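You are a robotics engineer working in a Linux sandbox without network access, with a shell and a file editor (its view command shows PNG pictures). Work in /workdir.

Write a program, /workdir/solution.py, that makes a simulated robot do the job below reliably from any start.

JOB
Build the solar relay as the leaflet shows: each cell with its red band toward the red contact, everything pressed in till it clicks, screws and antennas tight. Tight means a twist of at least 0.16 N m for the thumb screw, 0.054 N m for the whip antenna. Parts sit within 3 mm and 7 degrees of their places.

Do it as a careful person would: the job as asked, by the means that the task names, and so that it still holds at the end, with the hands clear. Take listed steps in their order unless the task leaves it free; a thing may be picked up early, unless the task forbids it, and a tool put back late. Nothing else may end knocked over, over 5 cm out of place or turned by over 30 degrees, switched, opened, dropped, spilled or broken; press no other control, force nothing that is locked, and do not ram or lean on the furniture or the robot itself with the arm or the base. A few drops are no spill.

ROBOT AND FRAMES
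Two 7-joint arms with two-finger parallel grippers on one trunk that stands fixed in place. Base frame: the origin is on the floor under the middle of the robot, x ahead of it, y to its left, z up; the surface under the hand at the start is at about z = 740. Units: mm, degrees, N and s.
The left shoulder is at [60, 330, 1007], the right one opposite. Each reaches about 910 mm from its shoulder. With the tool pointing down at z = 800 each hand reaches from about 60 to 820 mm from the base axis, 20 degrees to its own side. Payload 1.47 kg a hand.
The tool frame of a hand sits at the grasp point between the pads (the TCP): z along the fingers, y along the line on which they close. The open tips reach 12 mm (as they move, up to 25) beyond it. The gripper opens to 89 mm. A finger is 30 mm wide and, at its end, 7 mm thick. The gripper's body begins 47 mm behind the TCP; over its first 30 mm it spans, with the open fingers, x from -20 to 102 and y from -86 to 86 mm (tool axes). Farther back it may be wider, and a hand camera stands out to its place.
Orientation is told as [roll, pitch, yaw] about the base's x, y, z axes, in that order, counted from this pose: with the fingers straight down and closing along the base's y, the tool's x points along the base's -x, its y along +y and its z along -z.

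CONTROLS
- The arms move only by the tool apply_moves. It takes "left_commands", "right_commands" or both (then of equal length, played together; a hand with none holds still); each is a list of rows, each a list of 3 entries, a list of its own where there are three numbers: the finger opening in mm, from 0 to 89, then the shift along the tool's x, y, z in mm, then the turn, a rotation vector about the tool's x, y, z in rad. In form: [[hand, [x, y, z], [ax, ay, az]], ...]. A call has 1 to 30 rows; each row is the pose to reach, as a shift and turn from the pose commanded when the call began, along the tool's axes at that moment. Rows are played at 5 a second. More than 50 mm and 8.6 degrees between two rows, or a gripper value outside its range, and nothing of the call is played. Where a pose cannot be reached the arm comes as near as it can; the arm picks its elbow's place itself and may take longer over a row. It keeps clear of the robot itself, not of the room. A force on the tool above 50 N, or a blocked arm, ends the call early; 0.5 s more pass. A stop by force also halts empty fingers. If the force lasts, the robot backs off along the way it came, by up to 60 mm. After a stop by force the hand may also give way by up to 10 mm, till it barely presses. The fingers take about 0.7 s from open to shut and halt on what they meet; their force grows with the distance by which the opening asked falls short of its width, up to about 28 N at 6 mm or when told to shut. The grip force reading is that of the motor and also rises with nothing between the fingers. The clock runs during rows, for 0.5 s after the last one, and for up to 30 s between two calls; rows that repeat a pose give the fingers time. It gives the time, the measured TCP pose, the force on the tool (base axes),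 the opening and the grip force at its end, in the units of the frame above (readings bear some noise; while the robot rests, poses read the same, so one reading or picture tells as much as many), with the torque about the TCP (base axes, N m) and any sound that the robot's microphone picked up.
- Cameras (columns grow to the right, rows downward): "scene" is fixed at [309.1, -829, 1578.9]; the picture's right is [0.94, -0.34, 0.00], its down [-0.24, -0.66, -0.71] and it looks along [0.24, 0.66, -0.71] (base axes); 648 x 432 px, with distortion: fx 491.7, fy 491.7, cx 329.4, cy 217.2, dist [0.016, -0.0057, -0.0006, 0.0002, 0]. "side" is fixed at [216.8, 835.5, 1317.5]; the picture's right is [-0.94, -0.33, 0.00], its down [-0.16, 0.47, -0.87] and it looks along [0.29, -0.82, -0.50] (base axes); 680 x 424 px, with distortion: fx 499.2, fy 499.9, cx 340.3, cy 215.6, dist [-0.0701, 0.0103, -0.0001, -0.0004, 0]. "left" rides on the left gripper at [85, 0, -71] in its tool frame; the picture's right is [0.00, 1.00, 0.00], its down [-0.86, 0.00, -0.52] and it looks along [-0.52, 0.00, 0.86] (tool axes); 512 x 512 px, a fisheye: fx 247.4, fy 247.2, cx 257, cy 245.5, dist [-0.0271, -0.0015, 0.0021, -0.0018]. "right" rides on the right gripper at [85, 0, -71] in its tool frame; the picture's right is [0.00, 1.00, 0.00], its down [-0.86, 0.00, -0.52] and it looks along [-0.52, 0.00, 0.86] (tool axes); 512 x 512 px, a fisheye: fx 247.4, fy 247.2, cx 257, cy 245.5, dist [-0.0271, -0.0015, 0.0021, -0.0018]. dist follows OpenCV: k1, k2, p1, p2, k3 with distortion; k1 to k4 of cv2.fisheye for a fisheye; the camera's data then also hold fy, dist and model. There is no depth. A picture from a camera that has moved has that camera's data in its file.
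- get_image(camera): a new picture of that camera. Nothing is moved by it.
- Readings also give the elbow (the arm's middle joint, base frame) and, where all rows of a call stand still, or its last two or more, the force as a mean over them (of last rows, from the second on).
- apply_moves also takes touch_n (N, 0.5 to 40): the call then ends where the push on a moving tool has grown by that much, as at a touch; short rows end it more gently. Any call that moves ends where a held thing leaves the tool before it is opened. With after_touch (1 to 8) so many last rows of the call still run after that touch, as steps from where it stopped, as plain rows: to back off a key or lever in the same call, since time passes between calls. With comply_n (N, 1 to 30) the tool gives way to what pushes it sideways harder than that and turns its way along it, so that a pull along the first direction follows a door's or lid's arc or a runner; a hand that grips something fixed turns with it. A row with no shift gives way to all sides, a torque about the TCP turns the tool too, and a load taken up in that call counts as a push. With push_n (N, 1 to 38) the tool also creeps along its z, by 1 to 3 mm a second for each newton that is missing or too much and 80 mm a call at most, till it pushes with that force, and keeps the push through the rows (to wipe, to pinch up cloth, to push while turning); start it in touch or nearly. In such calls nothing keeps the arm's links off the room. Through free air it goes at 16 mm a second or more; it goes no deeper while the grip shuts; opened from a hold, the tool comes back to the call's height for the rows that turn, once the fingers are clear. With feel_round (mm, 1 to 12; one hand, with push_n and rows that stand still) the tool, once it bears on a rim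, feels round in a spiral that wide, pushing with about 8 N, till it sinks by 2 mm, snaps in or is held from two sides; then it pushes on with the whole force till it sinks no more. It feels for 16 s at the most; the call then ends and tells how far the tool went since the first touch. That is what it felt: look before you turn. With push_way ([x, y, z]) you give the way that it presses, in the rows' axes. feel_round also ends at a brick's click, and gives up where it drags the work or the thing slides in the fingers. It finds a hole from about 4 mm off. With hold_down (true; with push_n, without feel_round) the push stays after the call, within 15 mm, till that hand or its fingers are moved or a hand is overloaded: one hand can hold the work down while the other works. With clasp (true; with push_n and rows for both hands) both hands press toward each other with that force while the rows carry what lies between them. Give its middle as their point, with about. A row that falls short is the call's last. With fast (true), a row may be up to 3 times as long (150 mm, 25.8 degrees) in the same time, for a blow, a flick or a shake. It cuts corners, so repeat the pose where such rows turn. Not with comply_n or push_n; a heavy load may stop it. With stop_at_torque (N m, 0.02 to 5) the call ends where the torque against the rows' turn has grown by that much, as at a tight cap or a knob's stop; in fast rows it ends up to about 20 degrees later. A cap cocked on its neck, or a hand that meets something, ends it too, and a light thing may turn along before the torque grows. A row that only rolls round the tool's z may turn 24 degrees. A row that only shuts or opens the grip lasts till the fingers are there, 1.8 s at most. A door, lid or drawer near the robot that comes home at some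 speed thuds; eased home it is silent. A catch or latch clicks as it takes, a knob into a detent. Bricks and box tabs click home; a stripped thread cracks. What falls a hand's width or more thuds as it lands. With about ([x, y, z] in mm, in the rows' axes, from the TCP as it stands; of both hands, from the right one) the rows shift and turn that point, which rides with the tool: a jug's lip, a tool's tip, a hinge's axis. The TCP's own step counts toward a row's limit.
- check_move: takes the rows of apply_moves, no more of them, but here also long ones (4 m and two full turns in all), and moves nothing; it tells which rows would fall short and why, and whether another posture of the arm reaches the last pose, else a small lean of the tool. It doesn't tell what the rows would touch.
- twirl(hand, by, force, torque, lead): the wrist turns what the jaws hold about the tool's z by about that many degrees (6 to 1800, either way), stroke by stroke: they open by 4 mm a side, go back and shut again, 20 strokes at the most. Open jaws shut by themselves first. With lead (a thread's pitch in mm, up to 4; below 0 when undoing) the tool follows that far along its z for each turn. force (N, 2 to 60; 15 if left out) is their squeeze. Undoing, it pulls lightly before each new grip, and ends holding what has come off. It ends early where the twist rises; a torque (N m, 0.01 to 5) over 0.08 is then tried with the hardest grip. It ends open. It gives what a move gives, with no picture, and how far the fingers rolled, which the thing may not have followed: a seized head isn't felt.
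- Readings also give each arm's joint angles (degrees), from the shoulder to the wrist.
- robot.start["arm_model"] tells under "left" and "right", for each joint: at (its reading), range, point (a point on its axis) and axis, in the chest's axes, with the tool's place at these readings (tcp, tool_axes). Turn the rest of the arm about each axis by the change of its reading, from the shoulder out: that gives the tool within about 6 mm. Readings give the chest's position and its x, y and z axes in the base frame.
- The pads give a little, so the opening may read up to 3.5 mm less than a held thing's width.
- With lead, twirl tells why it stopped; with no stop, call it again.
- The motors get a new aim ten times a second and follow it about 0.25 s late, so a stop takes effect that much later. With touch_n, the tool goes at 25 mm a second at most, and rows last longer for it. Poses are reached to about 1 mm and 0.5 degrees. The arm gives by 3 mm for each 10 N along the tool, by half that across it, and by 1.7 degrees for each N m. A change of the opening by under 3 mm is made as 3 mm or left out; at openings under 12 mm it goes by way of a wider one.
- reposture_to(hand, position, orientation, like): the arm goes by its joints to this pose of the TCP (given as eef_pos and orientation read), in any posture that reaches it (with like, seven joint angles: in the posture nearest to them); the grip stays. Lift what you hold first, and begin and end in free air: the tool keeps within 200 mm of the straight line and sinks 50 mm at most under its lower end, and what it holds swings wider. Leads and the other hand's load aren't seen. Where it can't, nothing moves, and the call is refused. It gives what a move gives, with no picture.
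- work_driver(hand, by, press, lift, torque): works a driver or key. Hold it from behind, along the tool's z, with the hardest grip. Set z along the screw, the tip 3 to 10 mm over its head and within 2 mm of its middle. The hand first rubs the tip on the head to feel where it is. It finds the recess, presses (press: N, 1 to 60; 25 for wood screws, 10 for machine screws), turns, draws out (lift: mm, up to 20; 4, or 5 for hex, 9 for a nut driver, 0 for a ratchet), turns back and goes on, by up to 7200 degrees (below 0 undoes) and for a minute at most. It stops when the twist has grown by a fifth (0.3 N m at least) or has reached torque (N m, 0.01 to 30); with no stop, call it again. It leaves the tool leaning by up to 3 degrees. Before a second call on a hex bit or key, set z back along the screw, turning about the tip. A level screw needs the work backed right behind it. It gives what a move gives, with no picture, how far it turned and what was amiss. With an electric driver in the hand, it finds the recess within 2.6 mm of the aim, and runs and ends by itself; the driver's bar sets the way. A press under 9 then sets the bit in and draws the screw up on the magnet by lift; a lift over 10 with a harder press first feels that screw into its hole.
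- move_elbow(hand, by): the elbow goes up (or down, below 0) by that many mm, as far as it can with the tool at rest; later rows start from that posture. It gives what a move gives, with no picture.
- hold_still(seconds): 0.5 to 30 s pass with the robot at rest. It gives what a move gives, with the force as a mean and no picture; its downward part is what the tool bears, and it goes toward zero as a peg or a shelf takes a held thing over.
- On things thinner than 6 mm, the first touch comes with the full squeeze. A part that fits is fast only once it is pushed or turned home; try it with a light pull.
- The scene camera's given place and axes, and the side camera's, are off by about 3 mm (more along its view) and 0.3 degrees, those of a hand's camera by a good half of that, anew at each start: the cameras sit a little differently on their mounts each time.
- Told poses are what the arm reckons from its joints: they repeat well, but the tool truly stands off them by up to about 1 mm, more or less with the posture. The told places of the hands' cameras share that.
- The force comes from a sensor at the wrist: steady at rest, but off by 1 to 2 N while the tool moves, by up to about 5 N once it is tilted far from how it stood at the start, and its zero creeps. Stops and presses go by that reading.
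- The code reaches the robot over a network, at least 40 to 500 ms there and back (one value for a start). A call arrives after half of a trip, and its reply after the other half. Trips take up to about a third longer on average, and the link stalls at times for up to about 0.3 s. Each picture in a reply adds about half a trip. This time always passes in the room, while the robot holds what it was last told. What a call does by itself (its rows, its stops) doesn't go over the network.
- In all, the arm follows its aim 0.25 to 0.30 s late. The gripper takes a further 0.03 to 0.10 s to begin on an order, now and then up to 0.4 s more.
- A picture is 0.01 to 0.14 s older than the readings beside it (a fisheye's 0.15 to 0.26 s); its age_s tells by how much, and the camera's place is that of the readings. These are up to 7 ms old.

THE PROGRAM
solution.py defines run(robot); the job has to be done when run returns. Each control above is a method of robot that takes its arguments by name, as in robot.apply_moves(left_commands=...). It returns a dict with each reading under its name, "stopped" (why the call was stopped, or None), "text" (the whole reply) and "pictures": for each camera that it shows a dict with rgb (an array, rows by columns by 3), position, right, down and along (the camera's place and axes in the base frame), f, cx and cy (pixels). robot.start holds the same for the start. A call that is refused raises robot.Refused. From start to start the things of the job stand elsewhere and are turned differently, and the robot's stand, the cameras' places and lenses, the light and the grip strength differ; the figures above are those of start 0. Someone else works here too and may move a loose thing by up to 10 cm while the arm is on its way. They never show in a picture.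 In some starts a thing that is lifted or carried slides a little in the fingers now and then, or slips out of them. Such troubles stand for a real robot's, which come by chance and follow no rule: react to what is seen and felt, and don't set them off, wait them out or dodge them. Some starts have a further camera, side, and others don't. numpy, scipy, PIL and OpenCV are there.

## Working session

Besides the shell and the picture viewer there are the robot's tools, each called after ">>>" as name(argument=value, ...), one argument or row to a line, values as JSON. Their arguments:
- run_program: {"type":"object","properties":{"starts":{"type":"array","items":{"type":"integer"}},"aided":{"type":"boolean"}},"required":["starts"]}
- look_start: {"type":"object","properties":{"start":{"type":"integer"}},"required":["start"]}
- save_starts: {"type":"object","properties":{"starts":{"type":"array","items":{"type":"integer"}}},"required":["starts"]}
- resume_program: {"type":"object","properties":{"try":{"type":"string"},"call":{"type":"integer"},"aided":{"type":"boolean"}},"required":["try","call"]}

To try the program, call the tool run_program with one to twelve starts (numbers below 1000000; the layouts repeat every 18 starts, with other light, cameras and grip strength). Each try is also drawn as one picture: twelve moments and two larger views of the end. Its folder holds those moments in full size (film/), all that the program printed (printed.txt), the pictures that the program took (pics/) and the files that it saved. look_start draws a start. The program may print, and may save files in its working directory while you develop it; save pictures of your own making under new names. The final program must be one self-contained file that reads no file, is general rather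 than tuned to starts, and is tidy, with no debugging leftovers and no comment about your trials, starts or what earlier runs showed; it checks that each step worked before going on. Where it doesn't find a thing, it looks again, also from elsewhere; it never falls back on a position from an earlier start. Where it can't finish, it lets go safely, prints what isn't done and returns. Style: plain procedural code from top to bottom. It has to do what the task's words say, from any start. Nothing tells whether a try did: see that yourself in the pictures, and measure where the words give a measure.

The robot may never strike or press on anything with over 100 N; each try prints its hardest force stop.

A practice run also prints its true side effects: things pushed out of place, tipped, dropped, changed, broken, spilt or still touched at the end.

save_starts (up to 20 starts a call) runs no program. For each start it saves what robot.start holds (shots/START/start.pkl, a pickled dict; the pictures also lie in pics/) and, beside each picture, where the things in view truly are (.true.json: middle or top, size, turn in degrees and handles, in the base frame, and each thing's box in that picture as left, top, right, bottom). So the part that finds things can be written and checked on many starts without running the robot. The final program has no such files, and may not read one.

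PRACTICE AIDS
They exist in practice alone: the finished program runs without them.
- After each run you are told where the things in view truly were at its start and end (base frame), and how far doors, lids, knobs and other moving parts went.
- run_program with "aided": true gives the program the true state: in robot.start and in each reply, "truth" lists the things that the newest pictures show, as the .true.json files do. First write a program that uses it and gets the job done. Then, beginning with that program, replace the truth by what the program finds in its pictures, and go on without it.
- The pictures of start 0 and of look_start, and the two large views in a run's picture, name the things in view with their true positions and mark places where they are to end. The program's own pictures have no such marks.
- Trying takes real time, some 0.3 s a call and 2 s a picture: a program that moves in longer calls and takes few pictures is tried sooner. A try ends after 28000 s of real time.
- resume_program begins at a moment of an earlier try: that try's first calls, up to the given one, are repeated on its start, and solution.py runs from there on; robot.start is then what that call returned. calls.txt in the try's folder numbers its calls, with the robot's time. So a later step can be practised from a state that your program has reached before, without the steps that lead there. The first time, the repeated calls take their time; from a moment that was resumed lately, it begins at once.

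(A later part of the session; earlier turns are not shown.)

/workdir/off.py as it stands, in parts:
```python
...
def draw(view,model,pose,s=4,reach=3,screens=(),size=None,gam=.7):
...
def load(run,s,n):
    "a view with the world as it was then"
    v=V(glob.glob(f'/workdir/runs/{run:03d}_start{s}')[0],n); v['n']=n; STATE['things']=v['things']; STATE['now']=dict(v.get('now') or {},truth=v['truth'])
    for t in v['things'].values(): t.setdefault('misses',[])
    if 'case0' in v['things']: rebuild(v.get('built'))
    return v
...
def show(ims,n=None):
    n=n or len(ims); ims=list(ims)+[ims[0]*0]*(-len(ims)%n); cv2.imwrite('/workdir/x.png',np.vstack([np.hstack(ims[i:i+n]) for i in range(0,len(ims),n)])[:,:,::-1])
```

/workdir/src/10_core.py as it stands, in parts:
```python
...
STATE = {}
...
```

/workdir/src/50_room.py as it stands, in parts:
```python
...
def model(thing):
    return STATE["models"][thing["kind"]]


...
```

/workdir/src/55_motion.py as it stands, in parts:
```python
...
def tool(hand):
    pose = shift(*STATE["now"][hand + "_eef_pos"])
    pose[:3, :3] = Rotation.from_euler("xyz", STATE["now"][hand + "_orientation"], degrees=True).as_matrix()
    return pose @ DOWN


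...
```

View /workdir/x.png

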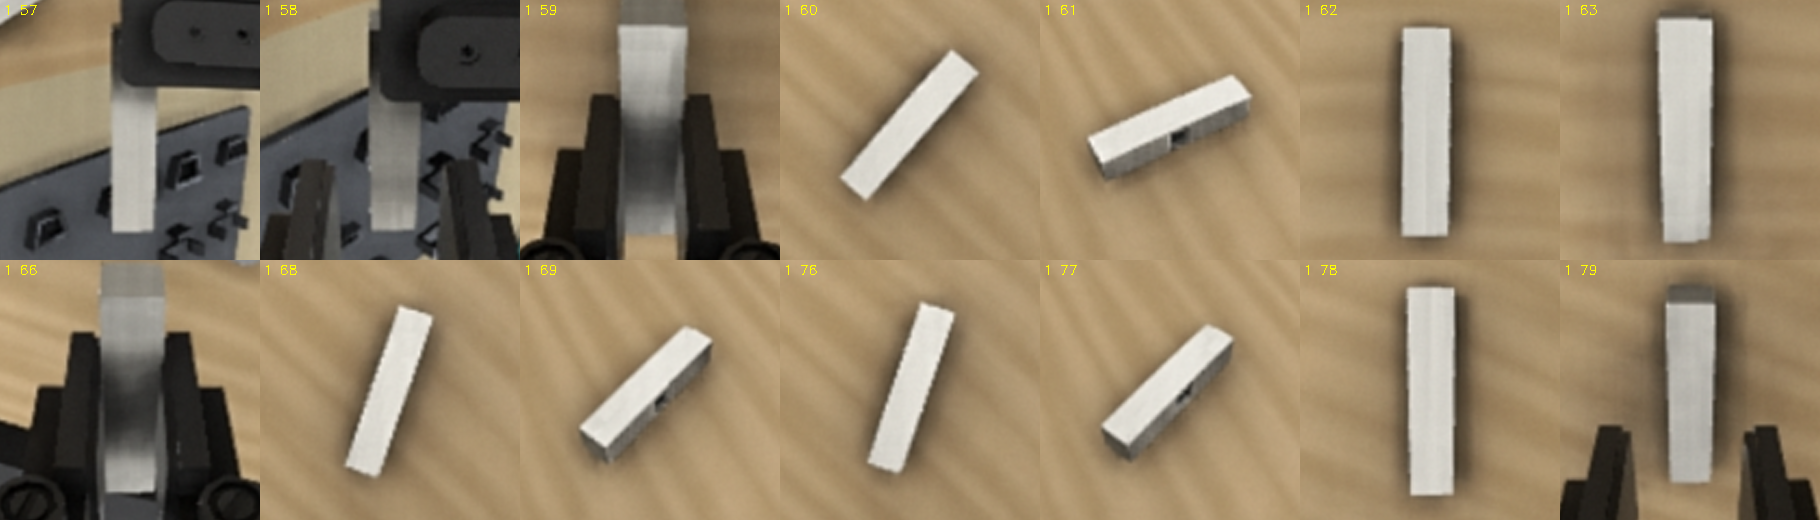

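```bash
cd /workdir && grep -v '^$' runs/030_start16/printed.txt | awk '/^UPSET charger/{p=1} p' | grep -v '  case #\|press' | cut -c1-250 | head -24; grep -v '^$' runs/030_start1/printed.txt | awk '/^UPSET sensor/{p=1} p' | grep -v '  case #\|press' | cut -c1-250 | head -10;  grep -v '^$' runs/030_start9/printed.txt | awk '/^UPSET vent/{p=1} p' | grep -v '  case #\|press' | cut -c1-200 | head -20
cat > t11.py <<'E'
from off import *
ims=[]
for s,n in ((2,225),(2,226),(4,194),(4,195)):
    v=load(30,s,n); th=STATE['things']['panel0']; P=tool(th['hand'])@th['hold']
    ims.append(draw(v,model(th),P,size=450))
show(ims)
E
OMP_NUM_THREADS=1 python t11.py
```

```text
UPSET charger 6
charger0 left cost 23.0 lean 60 w 32 at [381.6 54.2 749.8] PASS t 259.6 call 126 cpu 96
   search #33 charger0 1.54 [0 -0.4 0.4 0 0.1 -0.1] up [0 0 1] ERR [-0.4 -1.2 0.2] 0 tilt 0
   shut 31.9 [-0.3 -0.2 0] F [-0.1 0.1 0.3] open 31.9 t 287.6
   pass #35 [0.4 0.6 0.4 0 0 0] ERR [0.5 -0.6 -0.2] 140 tilt 128
   shut 31.9 [-0.3 -0.3 0.2] F [1.1 0.9 0.5] open 31.9 t 311.7
   hold #36 [0 0 -0.6 0 0 0] ERR [0.4 0 0.7] 179 tilt 121
   touch [0 0.5 3.7] F [0.1 0.2 0.4] open 31.9 t 326.1
UPSET done
   search #38 charger0 1.37 [358.6 294.2 750.8] up [-0.9 0 -0.5] ERR [-0.4 -0.8 -1.2] 180 tilt 121
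charger0 right cost 12.8 lean 49 w 6 at [358.6 294.2 752] PASS t 341.2 call 166 cpu 104
     >> apply_moves right hand out of reach, approached as far as the arm can: row 5 (row 5: the arm would meet the other arm; short by 3.0 mm and 0.0 degrees)
     >> apply_moves right hand out of reach, approached as far as the arm can: row 1 (row 1: the arm would meet the other arm; short by 35.0 mm and 0.0 degrees)
   search #40 charger0 1.41 [1.7 -0.1 -0.4 0.3 -0.4 0.2] up [-0.9 0 -0.5] ERR [1.4 -0.9 -0.4] 180 tilt 121
     >> apply_moves right hand out of reach, approached as far as the arm can: row 1 (row 1: the arm would meet the other arm; short by 14.0 mm and 0.0 degrees)
     >> apply_moves right hand out of reach, approached as far as the arm can: row 1 (row 1: the arm would meet the other arm; short by 14.0 mm and 0.0 degrees)
     >> apply_moves right hand out of reach, approached as far as the arm can: row 1 (row 1: the arm would meet the other arm; short by 14.0 mm and 0.0 degrees)
   shut 31.9 [-118.3 -154.5 186.6] F [0.8 -0.4 0.2] open 17.9 t 364.1
Trouble: the arm falls short of its goal
     >> apply_moves right hand out of reach, approached as far as the arm can: row 4 (row 4: the arm would meet the other arm; short by 8.0 mm and 0.0 degrees)
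charger0 right cost 15.0 lean 49 w 6 at [360.4 294.1 751.9] PASS t 365.7 call 177 cpu 108
     REFUSED reposture_to was refused: it found no way there; nothing moved [84.9 44.2 0 84.3 -58 62.3 118.3] from [88.2 4.4 2.4 119.6 -53.9 69 116.9]
     REFUSED reposture_to was refused: it found no way there; nothing moved [86.5 24.3 1.2 101.9 -56 65.7 117.6] from [88.2 4.4 2.4 119.6 -53.9 69 116.9]
     REFUSED reposture_to was refused: it found no way there; nothing moved [87.4 14.4 1.8 110.8 -54.9 67.3 117.3] from [88.2 4.4 2.4 119.6 -53.9 69 116.9]
UPSET sensor 6
sensor0 right cost 20.4 lean 60 w 32 at [509.5 231.5 749.8] PASS t 349.1 call 160 cpu 102
     >> apply_moves right hand out of reach, approached as far as the arm can: row 3 (row 3: the arm would meet the other arm; short by 22.0 mm and 0.0 degrees)
     >> apply_moves right hand out of reach, approached as far as the arm can: row 1 (row 1: the arm would meet the other arm; short by 29.0 mm and 0.0 degrees)
   search #38 sensor0 1.27 [-0.3 1.4 -0.2 0 0.1 0.8] up [0 0 1] ERR [0.2 0.9 -0.4] 1 tilt 0
     >> apply_moves right hand out of reach, approached as far as the arm can: row 1 (row 1: the arm would meet the other arm; short by 14.0 mm and 0.0 degrees)
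     >> apply_moves right hand out of reach, approached as far as the arm can: row 1 (row 1: the arm would meet the other arm; short by 14.0 mm and 0.0 degrees)
     >> apply_moves right hand out of reach, approached as far as the arm can: row 1 (row 1: the arm would meet the other arm; short by 14.0 mm and 0.0 degrees)
   shut 16.1 [-133.6 -101.8 167.7] F [0.4 0.4 -0.1] open 44.1 t 377.8
upset failed the arm falls short of its goal
UPSET vent 2
vent0 right cost 10.6 lean 0 w 18.0 at [642.9 -284.9 749] PASS t 1471.3 call 747 cpu 264
   search #154 vent0 1.44 [0.3 0 1 0.1 -0.1 5.3] up [0 0 1] ERR [0.2 -0.9 1] 7 tilt 0
   shut 18.9 [-0.7 0.5 -0.1] F [-1.2 0.5 -0.3] open 18.9 t 1493.0
     REFUSED reposture_to was refused: it found no way there; nothing moved [21.1 19.4 0 129.7 108.3 79.4 -60.9] from [5.5 24.9 -1.3 94.5 0.8 60.4 105.2]
     >> reposture_to heard: thud stopped (right hand): the held thing left the tool
     swing wanted [21.1 19.4 0 129.7 108.3 79.4 -60.9] got [17 18.7 0 118.1 66.4 67.6 1.4]
     swing wanted [21.1 19.4 0 129.7 108.3 79.4 -60.9] got [17 18.7 0 118.1 66.4 67.6 1.4]
upset failed the vent0 slipped out of the fingers
UPSET done
   search #156 vent0 1.12 [497.8 89.2 749.1] up [0 0 1] ERR [1.8 -5.8 0.1] 3 tilt 49
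vent0 left cost 1.6 lean 0 w 18.0 at [497.8 89.2 749]  t 1510.0 call 767 cpu 269
   search #158 vent0 1.16 [0.4 5.9 -0.3 0 0 -0.4] up [0 0 1] ERR [2.2 0.1 -0.3] 2 tilt 49
     >> apply_moves stopped in row 1 (left hand): the force on the tool passed its limit at 50 N 
   shut 14.5 [0.6 -0.4 3.6] F [-0.7 0.4 0.7] open 14.5 t 1525.3
   hold #159 [0 0 -0.9 0 0 0] ERR [-0.7 1.8 0.7] 90 tilt 67
   hold #160 [0 0 0.5 0 0 0] ERR [-1.5 2.5 -1.6] 89 tilt 67
Trouble: the arm falls short of its goal
     >> apply_moves left hand out of reach, approached as far as the arm can: row 4 (row 4: the arm is stretched; short by 8.0 mm and 0.0 degrees)
     >> apply_moves stopped in row 1 (left hand): the held thing left the tool
```

View /workdir/x.png

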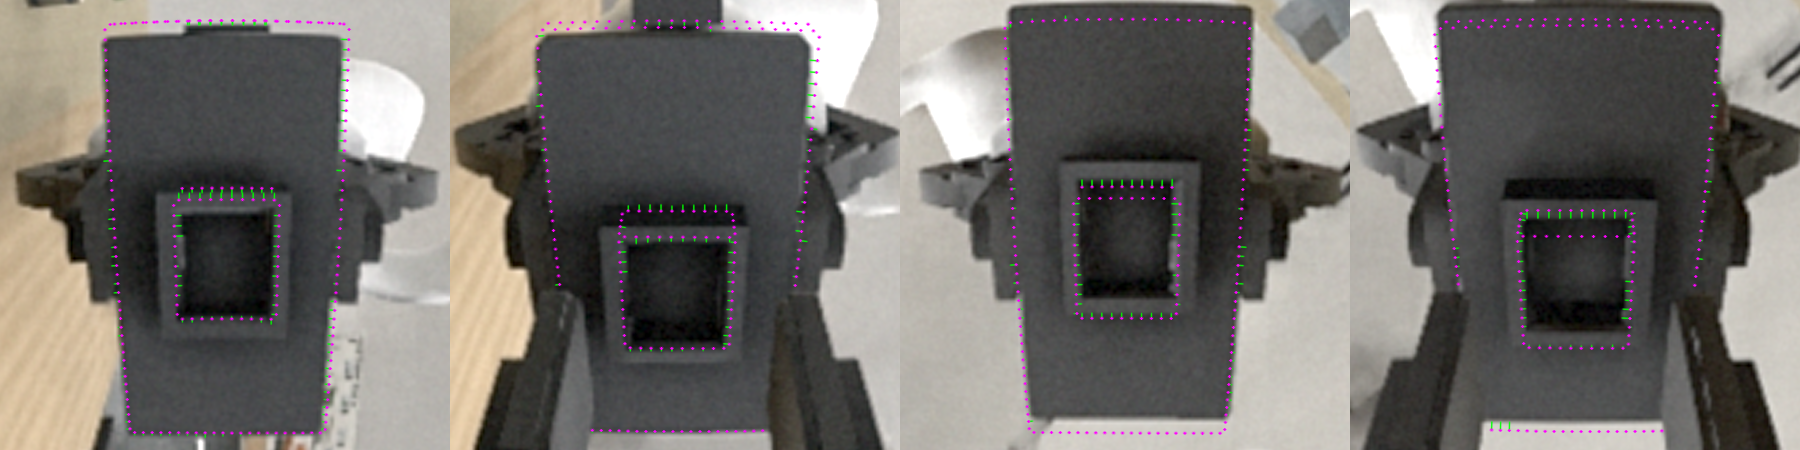

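```bash
cd /workdir && wc -l src/*.py && cat build.sh rb.sh && cat src/10_core.py src/20_arm.py src/30_shapes.py
```

```text
    94 src/10_core.py
    82 src/20_arm.py
   167 src/30_shapes.py
   196 src/35_things.py
   161 src/40_vision.py
    89 src/50_room.py
   164 src/55_motion.py
    76 src/57_look.py
   266 src/58_search.py
   171 src/59_find.py
   322 src/60_plan.py
   209 src/70_steps.py
   212 src/80_job.py
  2209 total
#!/bin/bash
# ./build.sh            final program;   [R=runs/X/check_N.pkl] ./build.sh ex.py   with dev helpers and an experiment
cd /workdir
if [ -z "$1" ]; then cat src/*.py > solution.py; else cat src/*.py dev.py "$@" > solution.py; fi
if [ -n "$R" ]; then python -c "import base64,zlib;print('RESUME='+repr(base64.b64encode(zlib.compress(open('$R','rb').read()))))" >> solution.py; fi
python -m py_compile solution.py && wc -l solution.py
#!/bin/bash
# rb.sh "runs/X/check.pkl or empty" STEPS [ex file]
cd /workdir; R=$1 ./build.sh ${3:-ex.py}; echo "STEPS=$2" >> solution.py
"""Builds the solar relay of the leaflet. Lengths are in mm, angles in degrees, poses are 4x4 matrices."""
import functools
import itertools
import math
import time

import cv2
import numpy as np
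from scipy import ndimage
from scipy.spatial.transform import Rotation

HANDS = ("right", "left")
TABLE = 740.0
UP = np.array([0.0, 0.0, 1.0])
STATE = {}


def in_batches(function, rows, size):
    """The function's results for many rows, worked out a few at a time to spare memory."""
    return np.concatenate([function(rows[k:k + size]) for k in range(0, max(len(rows), 1), size)])


# ---------------------------------------------------------------- poses

def shift(x=0.0, y=0.0, z=0.0):
    pose = np.eye(4)
    pose[:3, 3] = x, y, z
    return pose


def turn(axis, degrees):
    """A turn about "x", "y", "z" or a unit vector."""
    vector = np.eye(3)["xyz".index(axis)] if isinstance(axis, str) else np.asarray(axis)
    return twist(np.r_[0, 0, 0, vector * math.radians(degrees)])


def twist(six):
    """The pose given by a shift and a rotation vector (rad)."""
    pose = shift(*six[:3])
    pose[:3, :3] = cv2.Rodrigues(np.array(six[3:], float))[0]
    return pose


def untwist(pose):
    return np.r_[pose[:3, 3], Rotation.from_matrix(pose[:3, :3]).as_rotvec()]


def inverse(pose):
    back = np.eye(4)
    back[:3, :3] = pose[:3, :3].T
    back[:3, 3] = -pose[:3, :3].T @ pose[:3, 3]
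    return back


def carry(pose, points):
    """Points carried by one pose, or one point by each of many poses."""
    return np.asarray(points, float) @ np.swapaxes(pose[..., :3, :3], -1, -2) + pose[..., :3, 3]


def carried(poses, points):
    """A row of points carried by each of many poses."""
    return points @ np.swapaxes(poses[:, :3, :3], 1, 2) + poses[:, None, :3, 3]


def unit(vectors):
    return vectors / (np.linalg.norm(vectors, axis=-1, keepdims=True) + 1e-12)


def apart(one, other):
    """Distance and angle between two poses."""
    six = untwist(inverse(one) @ other)
    return np.linalg.norm(six[:3]), math.degrees(np.linalg.norm(six[3:]))


def heading(pose):
    return math.degrees(math.atan2(pose[1, 0], pose[0, 0]))


def lifted(pose, height):
    return shift(z=height) @ pose


def between(start, end, count):
    """Evenly spaced poses along the straight way, the end included."""
    six = untwist(inverse(start) @ end)
    return np.array([start @ twist(six * (k + 1) / count) for k in range(count)])


def lean(poses):
    """How far tool poses lean from straight down."""
    return np.degrees(np.arccos(np.clip(-poses[..., 2, 2], -1, 1)))


DOWN = np.diag([-1.0, 1.0, -1.0, 1.0])


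# ---------------------------------------------------------------- arm model

def chain(hand, joints):
    """Tool poses, joint places and joint axes for rows of joint angles."""
    arm = STATE["arms"][hand]
    angles = np.radians(joints - arm["at"])
    frames = np.broadcast_to(np.eye(3), (len(joints), 3, 3))
    origins = np.zeros((len(joints), 3))
    places, axes = [], []
    for axis, point, angle in zip(arm["axis"], arm["point"], angles.T):
        places.append(frames @ point + origins)
        axes.append(frames @ axis)
        cross = np.cross(np.eye(3), axis)
        frames = frames @ (np.eye(3) + np.sin(angle)[:, None, None] * cross
                           + (1 - np.cos(angle))[:, None, None] * (cross @ cross))
        origins = places[-1] - frames @ point
    poses = np.tile(np.eye(4), (len(joints), 1, 1))
    poses[:, :3, :3] = frames @ arm["tool_axes"].T
    poses[:, :3, 3] = frames @ arm["tcp"] + origins
    return poses, np.stack(places, 1), np.stack(axes, 1)


def solve(hand, poses, swivel=0.0, seeds=None):
    """Elbow-up joint angles for tool poses, with the third joint at swivel; and whether each pose is met."""
    arm = STATE["arms"][hand]
    poses = np.asarray(poses)
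    if seeds is None:
        wrists = poses[:, :3, 3] - 240 * poses[:, :3, 2] - arm["point"][0]
        joints = np.tile([0.0, 30, swivel, 100, 0, 70, 0], (len(poses), 1))
        joints[:, 0] = np.degrees(np.arctan2(wrists[:, 1], wrists[:, 0])) * arm["axis"][0, 2]
        between = np.swapaxes(chain(hand, joints)[0][:, :3, :3], 1, 2) @ poses[:, :3, :3]
        joints[:, 6] = arm["roll"] * np.degrees(np.arctan2(between[:, 1, 0] - between[:, 0, 1],
                                                           between[:, 0, 0] + between[:, 1, 1]))
    else:
        joints = np.array(seeds, float)
    free = [0, 1, 3, 4, 5, 6]
    for _ in range(22):
        now, places, axes = chain(hand, joints)
        off = poses[:, :3, 3] - now[:, :3, 3]
        spin = Rotation.from_matrix(poses[:, :3, :3] @ np.swapaxes(now[:, :3, :3], 1, 2)).as_rotvec()
        miss = np.concatenate([off, 250 * spin], 1)
        if np.abs(miss).max() < 0.2:
            break
        slope = np.concatenate([np.cross(axes, now[:, None, :3, 3] - places), 250 * axes], 2)[:, free]
        step = np.linalg.solve(slope @ np.swapaxes(slope, 1, 2) + 100 * np.eye(6), slope @ miss[..., None])[..., 0]
        joints[:, free] += np.degrees(step) / np.maximum(1, np.abs(step).max(1, keepdims=True) / 0.5)
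        joints[:, 3] = np.maximum(joints[:, 3], 22)
    if seeds is None:
        joints[:, 6] = (joints[:, 6] + 180) % 360 - 180
    inside = ((joints > arm["range"][:, 0] + 7) & (joints < arm["range"][:, 1] - 7)).all(1)
    return joints, inside & (np.linalg.norm(miss, axis=1) < 1.5) & (joints[:, 3] > 28) & (joints[:, 5] > -5)


def postures(hand, poses):
    """For each tool pose the joint angles, and how awkward they are; infinite where it is out of reach."""
    poses = np.asarray(poses)
    joints, costs = np.zeros((len(poses), 7)), np.full(len(poses), np.inf)
    wrists = poses[:, :3, 3] - 260 * poses[:, :3, 2] - STATE["arms"][hand]["point"][0]
    left = (np.linalg.norm(wrists, axis=1) < 745) & (np.linalg.norm(wrists[:, :2], axis=1) > 170)
    for swivel in (0, 35, -35):
        if left.any():
            joints[left], met = solve(hand, poses[left], swivel)
            costs[left] = np.where(met, abs(swivel) / 35, np.inf)
            left &= np.isinf(costs) & (np.abs(joints[:, 6]) > 150)
    for spare in (joints[:, 3] - 28, 155 - joints[:, 3], joints[:, 5] + 5, 168 - np.abs(joints[:, 6]), 168 - np.abs(joints[:, 4])):
        costs += 2 * np.maximum(1 - spare / 22, 0) ** 2
    return joints, costs


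def read_arms(start):
    chest = np.array(start["chest position"], float)
    axes = np.array(start["chest axes"], float)
    STATE["arms"] = {}
    for hand in HANDS:
        told = {key: np.array(value, float) for key, value in start["arm_model"][hand].items()}
        arm = dict(at=told["at"], range=told["range"], axis=unit(told["axis"] @ axes),
                   point=told["point"] @ axes + chest, tcp=told["tcp"] @ axes + chest,
                   tool_axes=told["tool_axes"] @ axes)
        arm["roll"] = np.sign(arm["axis"][6] @ arm["tool_axes"][2])
        STATE["arms"][hand] = arm


# ---------------------------------------------------------------- shapes

# Each colour with the least and most light on it, and the most white sheen.
COLOURS = dict(
    mat=((168, 156, 127), 0.5, 1.2, 0), paper=((208, 204, 194), 0.7, 1.15, 0), black=((48, 47, 45), 0.3, 1.5, 0),
    slate=((80, 80, 83), 0.4, 1.4, 0), grey=((138, 141, 138), 0.72, 1.25, 0), steel=((172, 166, 155), 0.35, 1.45, 0),
    white=((218, 214, 202), 0.4, 1.2, 0), cream=((222, 214, 188), 0.3, 1.22, 0), brass=((190, 140, 55), 0.25, 1.3, 60),
    yellow=((160, 138, 42), 0.5, 1.15, 75), orange=((212, 120, 55), 0.28, 1.1, 45), red=((150, 40, 36), 0.35, 1.25, 75),
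    purple=((66, 38, 84), 0.55, 1.25, 80), blue=((38, 58, 100), 0.55, 1.2, 80), navy=((45, 54, 100), 0.6, 1.2, 70),
    teal=((58, 142, 138), 0.35, 1.1, 35), green=((52, 104, 48), 0.35, 1.2, 35), board=((35, 92, 58), 0.5, 1.15, 75),
    pink=((140, 112, 105), 0.6, 1.4, 0))
NAMES = list(COLOURS)
SIGHTS = unit(np.array([(math.cos(2.39996 * k) * math.sqrt(1 - z * z), math.sin(2.39996 * k) * math.sqrt(1 - z * z), z)
                        for k, z in enumerate(np.linspace(-0.99, 0.99, 120))]))


def prism(outline, low, high, colour, taper=1.0, flat=False, place=np.eye(4)):
    """A convex solid between two heights. A flat one is only print on a face."""
    outline = np.array(outline, float)
    middle = outline.mean(0)
    count = len(outline)
    foot = carry(place, np.c_[outline, np.full(count, low)])
    top = carry(place, np.c_[middle + (outline - middle) * taper, np.full(count, high)])
    sides = unit(np.cross(np.roll(foot, -1, 0) - foot, top - foot))
    normals = np.r_[sides, [-place[:3, 2], place[:3, 2]]]
    offsets = (normals * np.r_[foot, foot[:1], top[:1]]).sum(1)
    return dict(foot=foot, top=top, normals=normals, offsets=offsets, colour=NAMES.index(colour), flat=flat)


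def box(xs, ys, zs, colour, **more):
    return prism([(xs[0], ys[0]), (xs[1], ys[0]), (xs[1], ys[1]), (xs[0], ys[1])], *zs, colour, **more)


def block(x, y, length, width, zs, colour, **more):
    return box((x - length / 2, x + length / 2), (y - width / 2, y + width / 2), zs, colour, **more)


def rod(x, y, diameter, zs, colour, **more):
    angles = np.arange(20) * math.pi / 10
    return prism(np.c_[x + diameter * 0.504 * np.cos(angles), y + diameter * 0.504 * np.sin(angles)], *zs, colour, **more)


def label(x, y, length, width, z, colour):
    return block(x, y, length, width, (z - 0.1, z + 0.1), colour, flat=True)


def hole(x, y, diameter, z, colour="black"):
    return rod(x, y, diameter, (z - 0.1, z + 0.1), colour, flat=True)


def moved(solid, pose):
    normals = solid["normals"] @ pose[:3, :3].T
    return dict(solid, foot=carry(pose, solid["foot"]), top=carry(pose, solid["top"]), normals=normals,
                offsets=solid["offsets"] + normals @ pose[:3, 3])


def shape(solids):
    """Solids stacked for casting rays and measuring distances."""
    corners = np.concatenate([np.r_[solid["foot"], solid["top"]] for solid in solids])
    middle = (corners.min(0) + corners.max(0)) / 2
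    return dict(solids=solids, corners=corners, middle=middle, radius=np.linalg.norm(corners - middle, axis=1).max(),
                normals=np.concatenate([solid["normals"] for solid in solids]),
                offsets=np.concatenate([solid["offsets"] for solid in solids]),
                starts=np.cumsum([0] + [len(solid["offsets"]) for solid in solids[:-1]]),
                colours=np.array([solid["colour"] for solid in solids]))


def cast(model, origins, ways):
    """For rays in the model's frame: the distance to the first solid and that solid's index."""
    along = (ways @ model["normals"].T).astype(np.float32)
    along[along == 0] = 1e-9
    steps = (model["offsets"] - origins @ model["normals"].T).astype(np.float32) / along
    enter = np.maximum.reduceat(np.where(along < 0, steps, -np.inf), model["starts"], axis=1)
    leave = np.minimum.reduceat(np.where(along > 0, steps, np.inf), model["starts"], axis=1)
    enter[(enter > leave) | (leave < 0)] = np.inf
    return enter.min(1), enter.argmin(1)


def distance(model, points):
    """About how far points in the model's frame lie outside it; below 0 inside."""
    heights = points @ model["normals"].T - model["offsets"]
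    return np.maximum.reduceat(heights, model["starts"], axis=1).min(1)


def spread(start, end, pitch):
    count = max(1, round(np.linalg.norm(end - start) / pitch))
    return start + (end - start) * ((np.arange(count) + 0.5) / count)[:, None]


def edges_of(solids, pitch):
    """Points on the solids' edges: place, direction, the normals of both faces, the solid's index, a length."""
    rows = []
    for index, solid in enumerate(solids):
        foot, top, normals = solid["foot"], solid["top"], solid["normals"]
        for k in range(len(foot)):
            lines = [(top[k - 1], top[k], k - 1, -1)]
            if not solid["flat"]:
                lines += [(foot[k - 1], foot[k], k - 1, -2), (foot[k], top[k], k - 1, k)]
            for start, end, one, other in lines:
                points = spread(start, end, pitch)
                rest = np.r_[unit(end - start), normals[one % len(foot)], normals[other], index,
                             np.linalg.norm(end - start) / len(points)]
                rows.append(np.c_[points, np.tile(rest, (len(points), 1))])
    return np.concatenate(rows)


def skin_of(model, count):
    """Evenly strewn points on the outer surface: place, colour, and the area that each shows along every sight."""
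    faces = []
    for solid in model["solids"]:
        foot, top = solid["foot"], solid["top"]
        for k in range(len(foot)):
            faces += [(foot[k - 1], foot[k], top[k]), (foot[k - 1], top[k], top[k - 1]),
                      (top.mean(0), top[k - 1], top[k]), (foot.mean(0), foot[k], foot[k - 1])]
    faces = np.array(faces)
    normals = np.cross(faces[:, 1] - faces[:, 0], faces[:, 2] - faces[:, 0]) / 2
    areas = np.cumsum(np.linalg.norm(normals, axis=1))
    picks = np.searchsorted(areas, (np.arange(count) + 0.5) / count * areas[-1])
    root, share = np.sqrt(np.arange(count) * 0.7548777 % 1), np.arange(count) * 0.5698403 % 1
    points = (np.c_[1 - root, root * (1 - share), root * share][:, :, None] * faces[picks]).sum(1)
    normals = unit(normals[picks])
    depth, first = cast(model, points + 0.5 * normals, -normals)
    outer = depth > 0.45
    points, normals, first = points[outer], normals[outer], first[outer]
    shown = [np.maximum(normals @ sight, 0) * np.isinf(cast(model, points + 0.3 * normals, np.tile(sight, (len(points), 1)))[0])
             for sight in SIGHTS]
    return dict(points=points, colours=model["colours"][first], shown=np.array(shown) * areas[-1] / count)


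def strew(weights, count):
    """Indices that follow the weights evenly."""
    return np.searchsorted(np.cumsum(weights), (np.arange(count) + 0.5) / count * weights.sum())


def facing(edges, sights):
    """Which edge points lie on an outline or a crease, seen from these directions."""
    one, other = (edges[:, 6:9] * sights).sum(1), (edges[:, 9:12] * sights).sum(1)
    sharp = (edges[:, 6:9] * edges[:, 9:12]).sum(1) < 0.7
    return (((one * other < 0) | (sharp & (np.minimum(one, other) > 0)))
            & (np.abs((edges[:, 3:6] * sights).sum(1)) < 0.93))


def looks_of(model):
    """For every sight a few points of the skin, of the edges and just along them; and the area and length they stand for."""
    count, skin = int(np.clip(2.5 * model["radius"], 56, 220)), model["skin"]
    looks = dict(points=[], colours=[], area=skin["shown"].sum(1), length=[])
    for sight, shown in zip(SIGHTS, skin["shown"]):
        edges = model["edges"][facing(model["edges"], sight)]
        edges = edges[np.isinf(cast(model, edges[:, :3] + 0.7 * sight, sight[None])[0])]
        lengths = edges[:, 13] * np.linalg.norm(np.cross(edges[:, 3:6], sight), axis=1)
        on_skin, edges = strew(shown, count), edges[strew(lengths, count)]
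        looks["points"].append(np.r_[skin["points"][on_skin], edges[:, :3], edges[:, :3] + edges[:, 3:6]])
        looks["colours"].append(np.searchsorted(model["palette"], skin["colours"][on_skin]))
        looks["length"].append(lengths.sum())
    return {key: np.array(values, np.int8 if key == "colours" else np.float32) for key, values in looks.items()}


def model_of(solids, pitch=2.5):
    model = shape(solids)
    model["pieces"] = [shape([solid]) for solid in solids if not solid["flat"]]
    model["edges"] = edges_of(solids, pitch)
    model["skin"] = skin_of(model, 900)
    model["palette"] = np.unique(model["skin"]["colours"])
    model["looks"] = looks_of(model)
    return model
```

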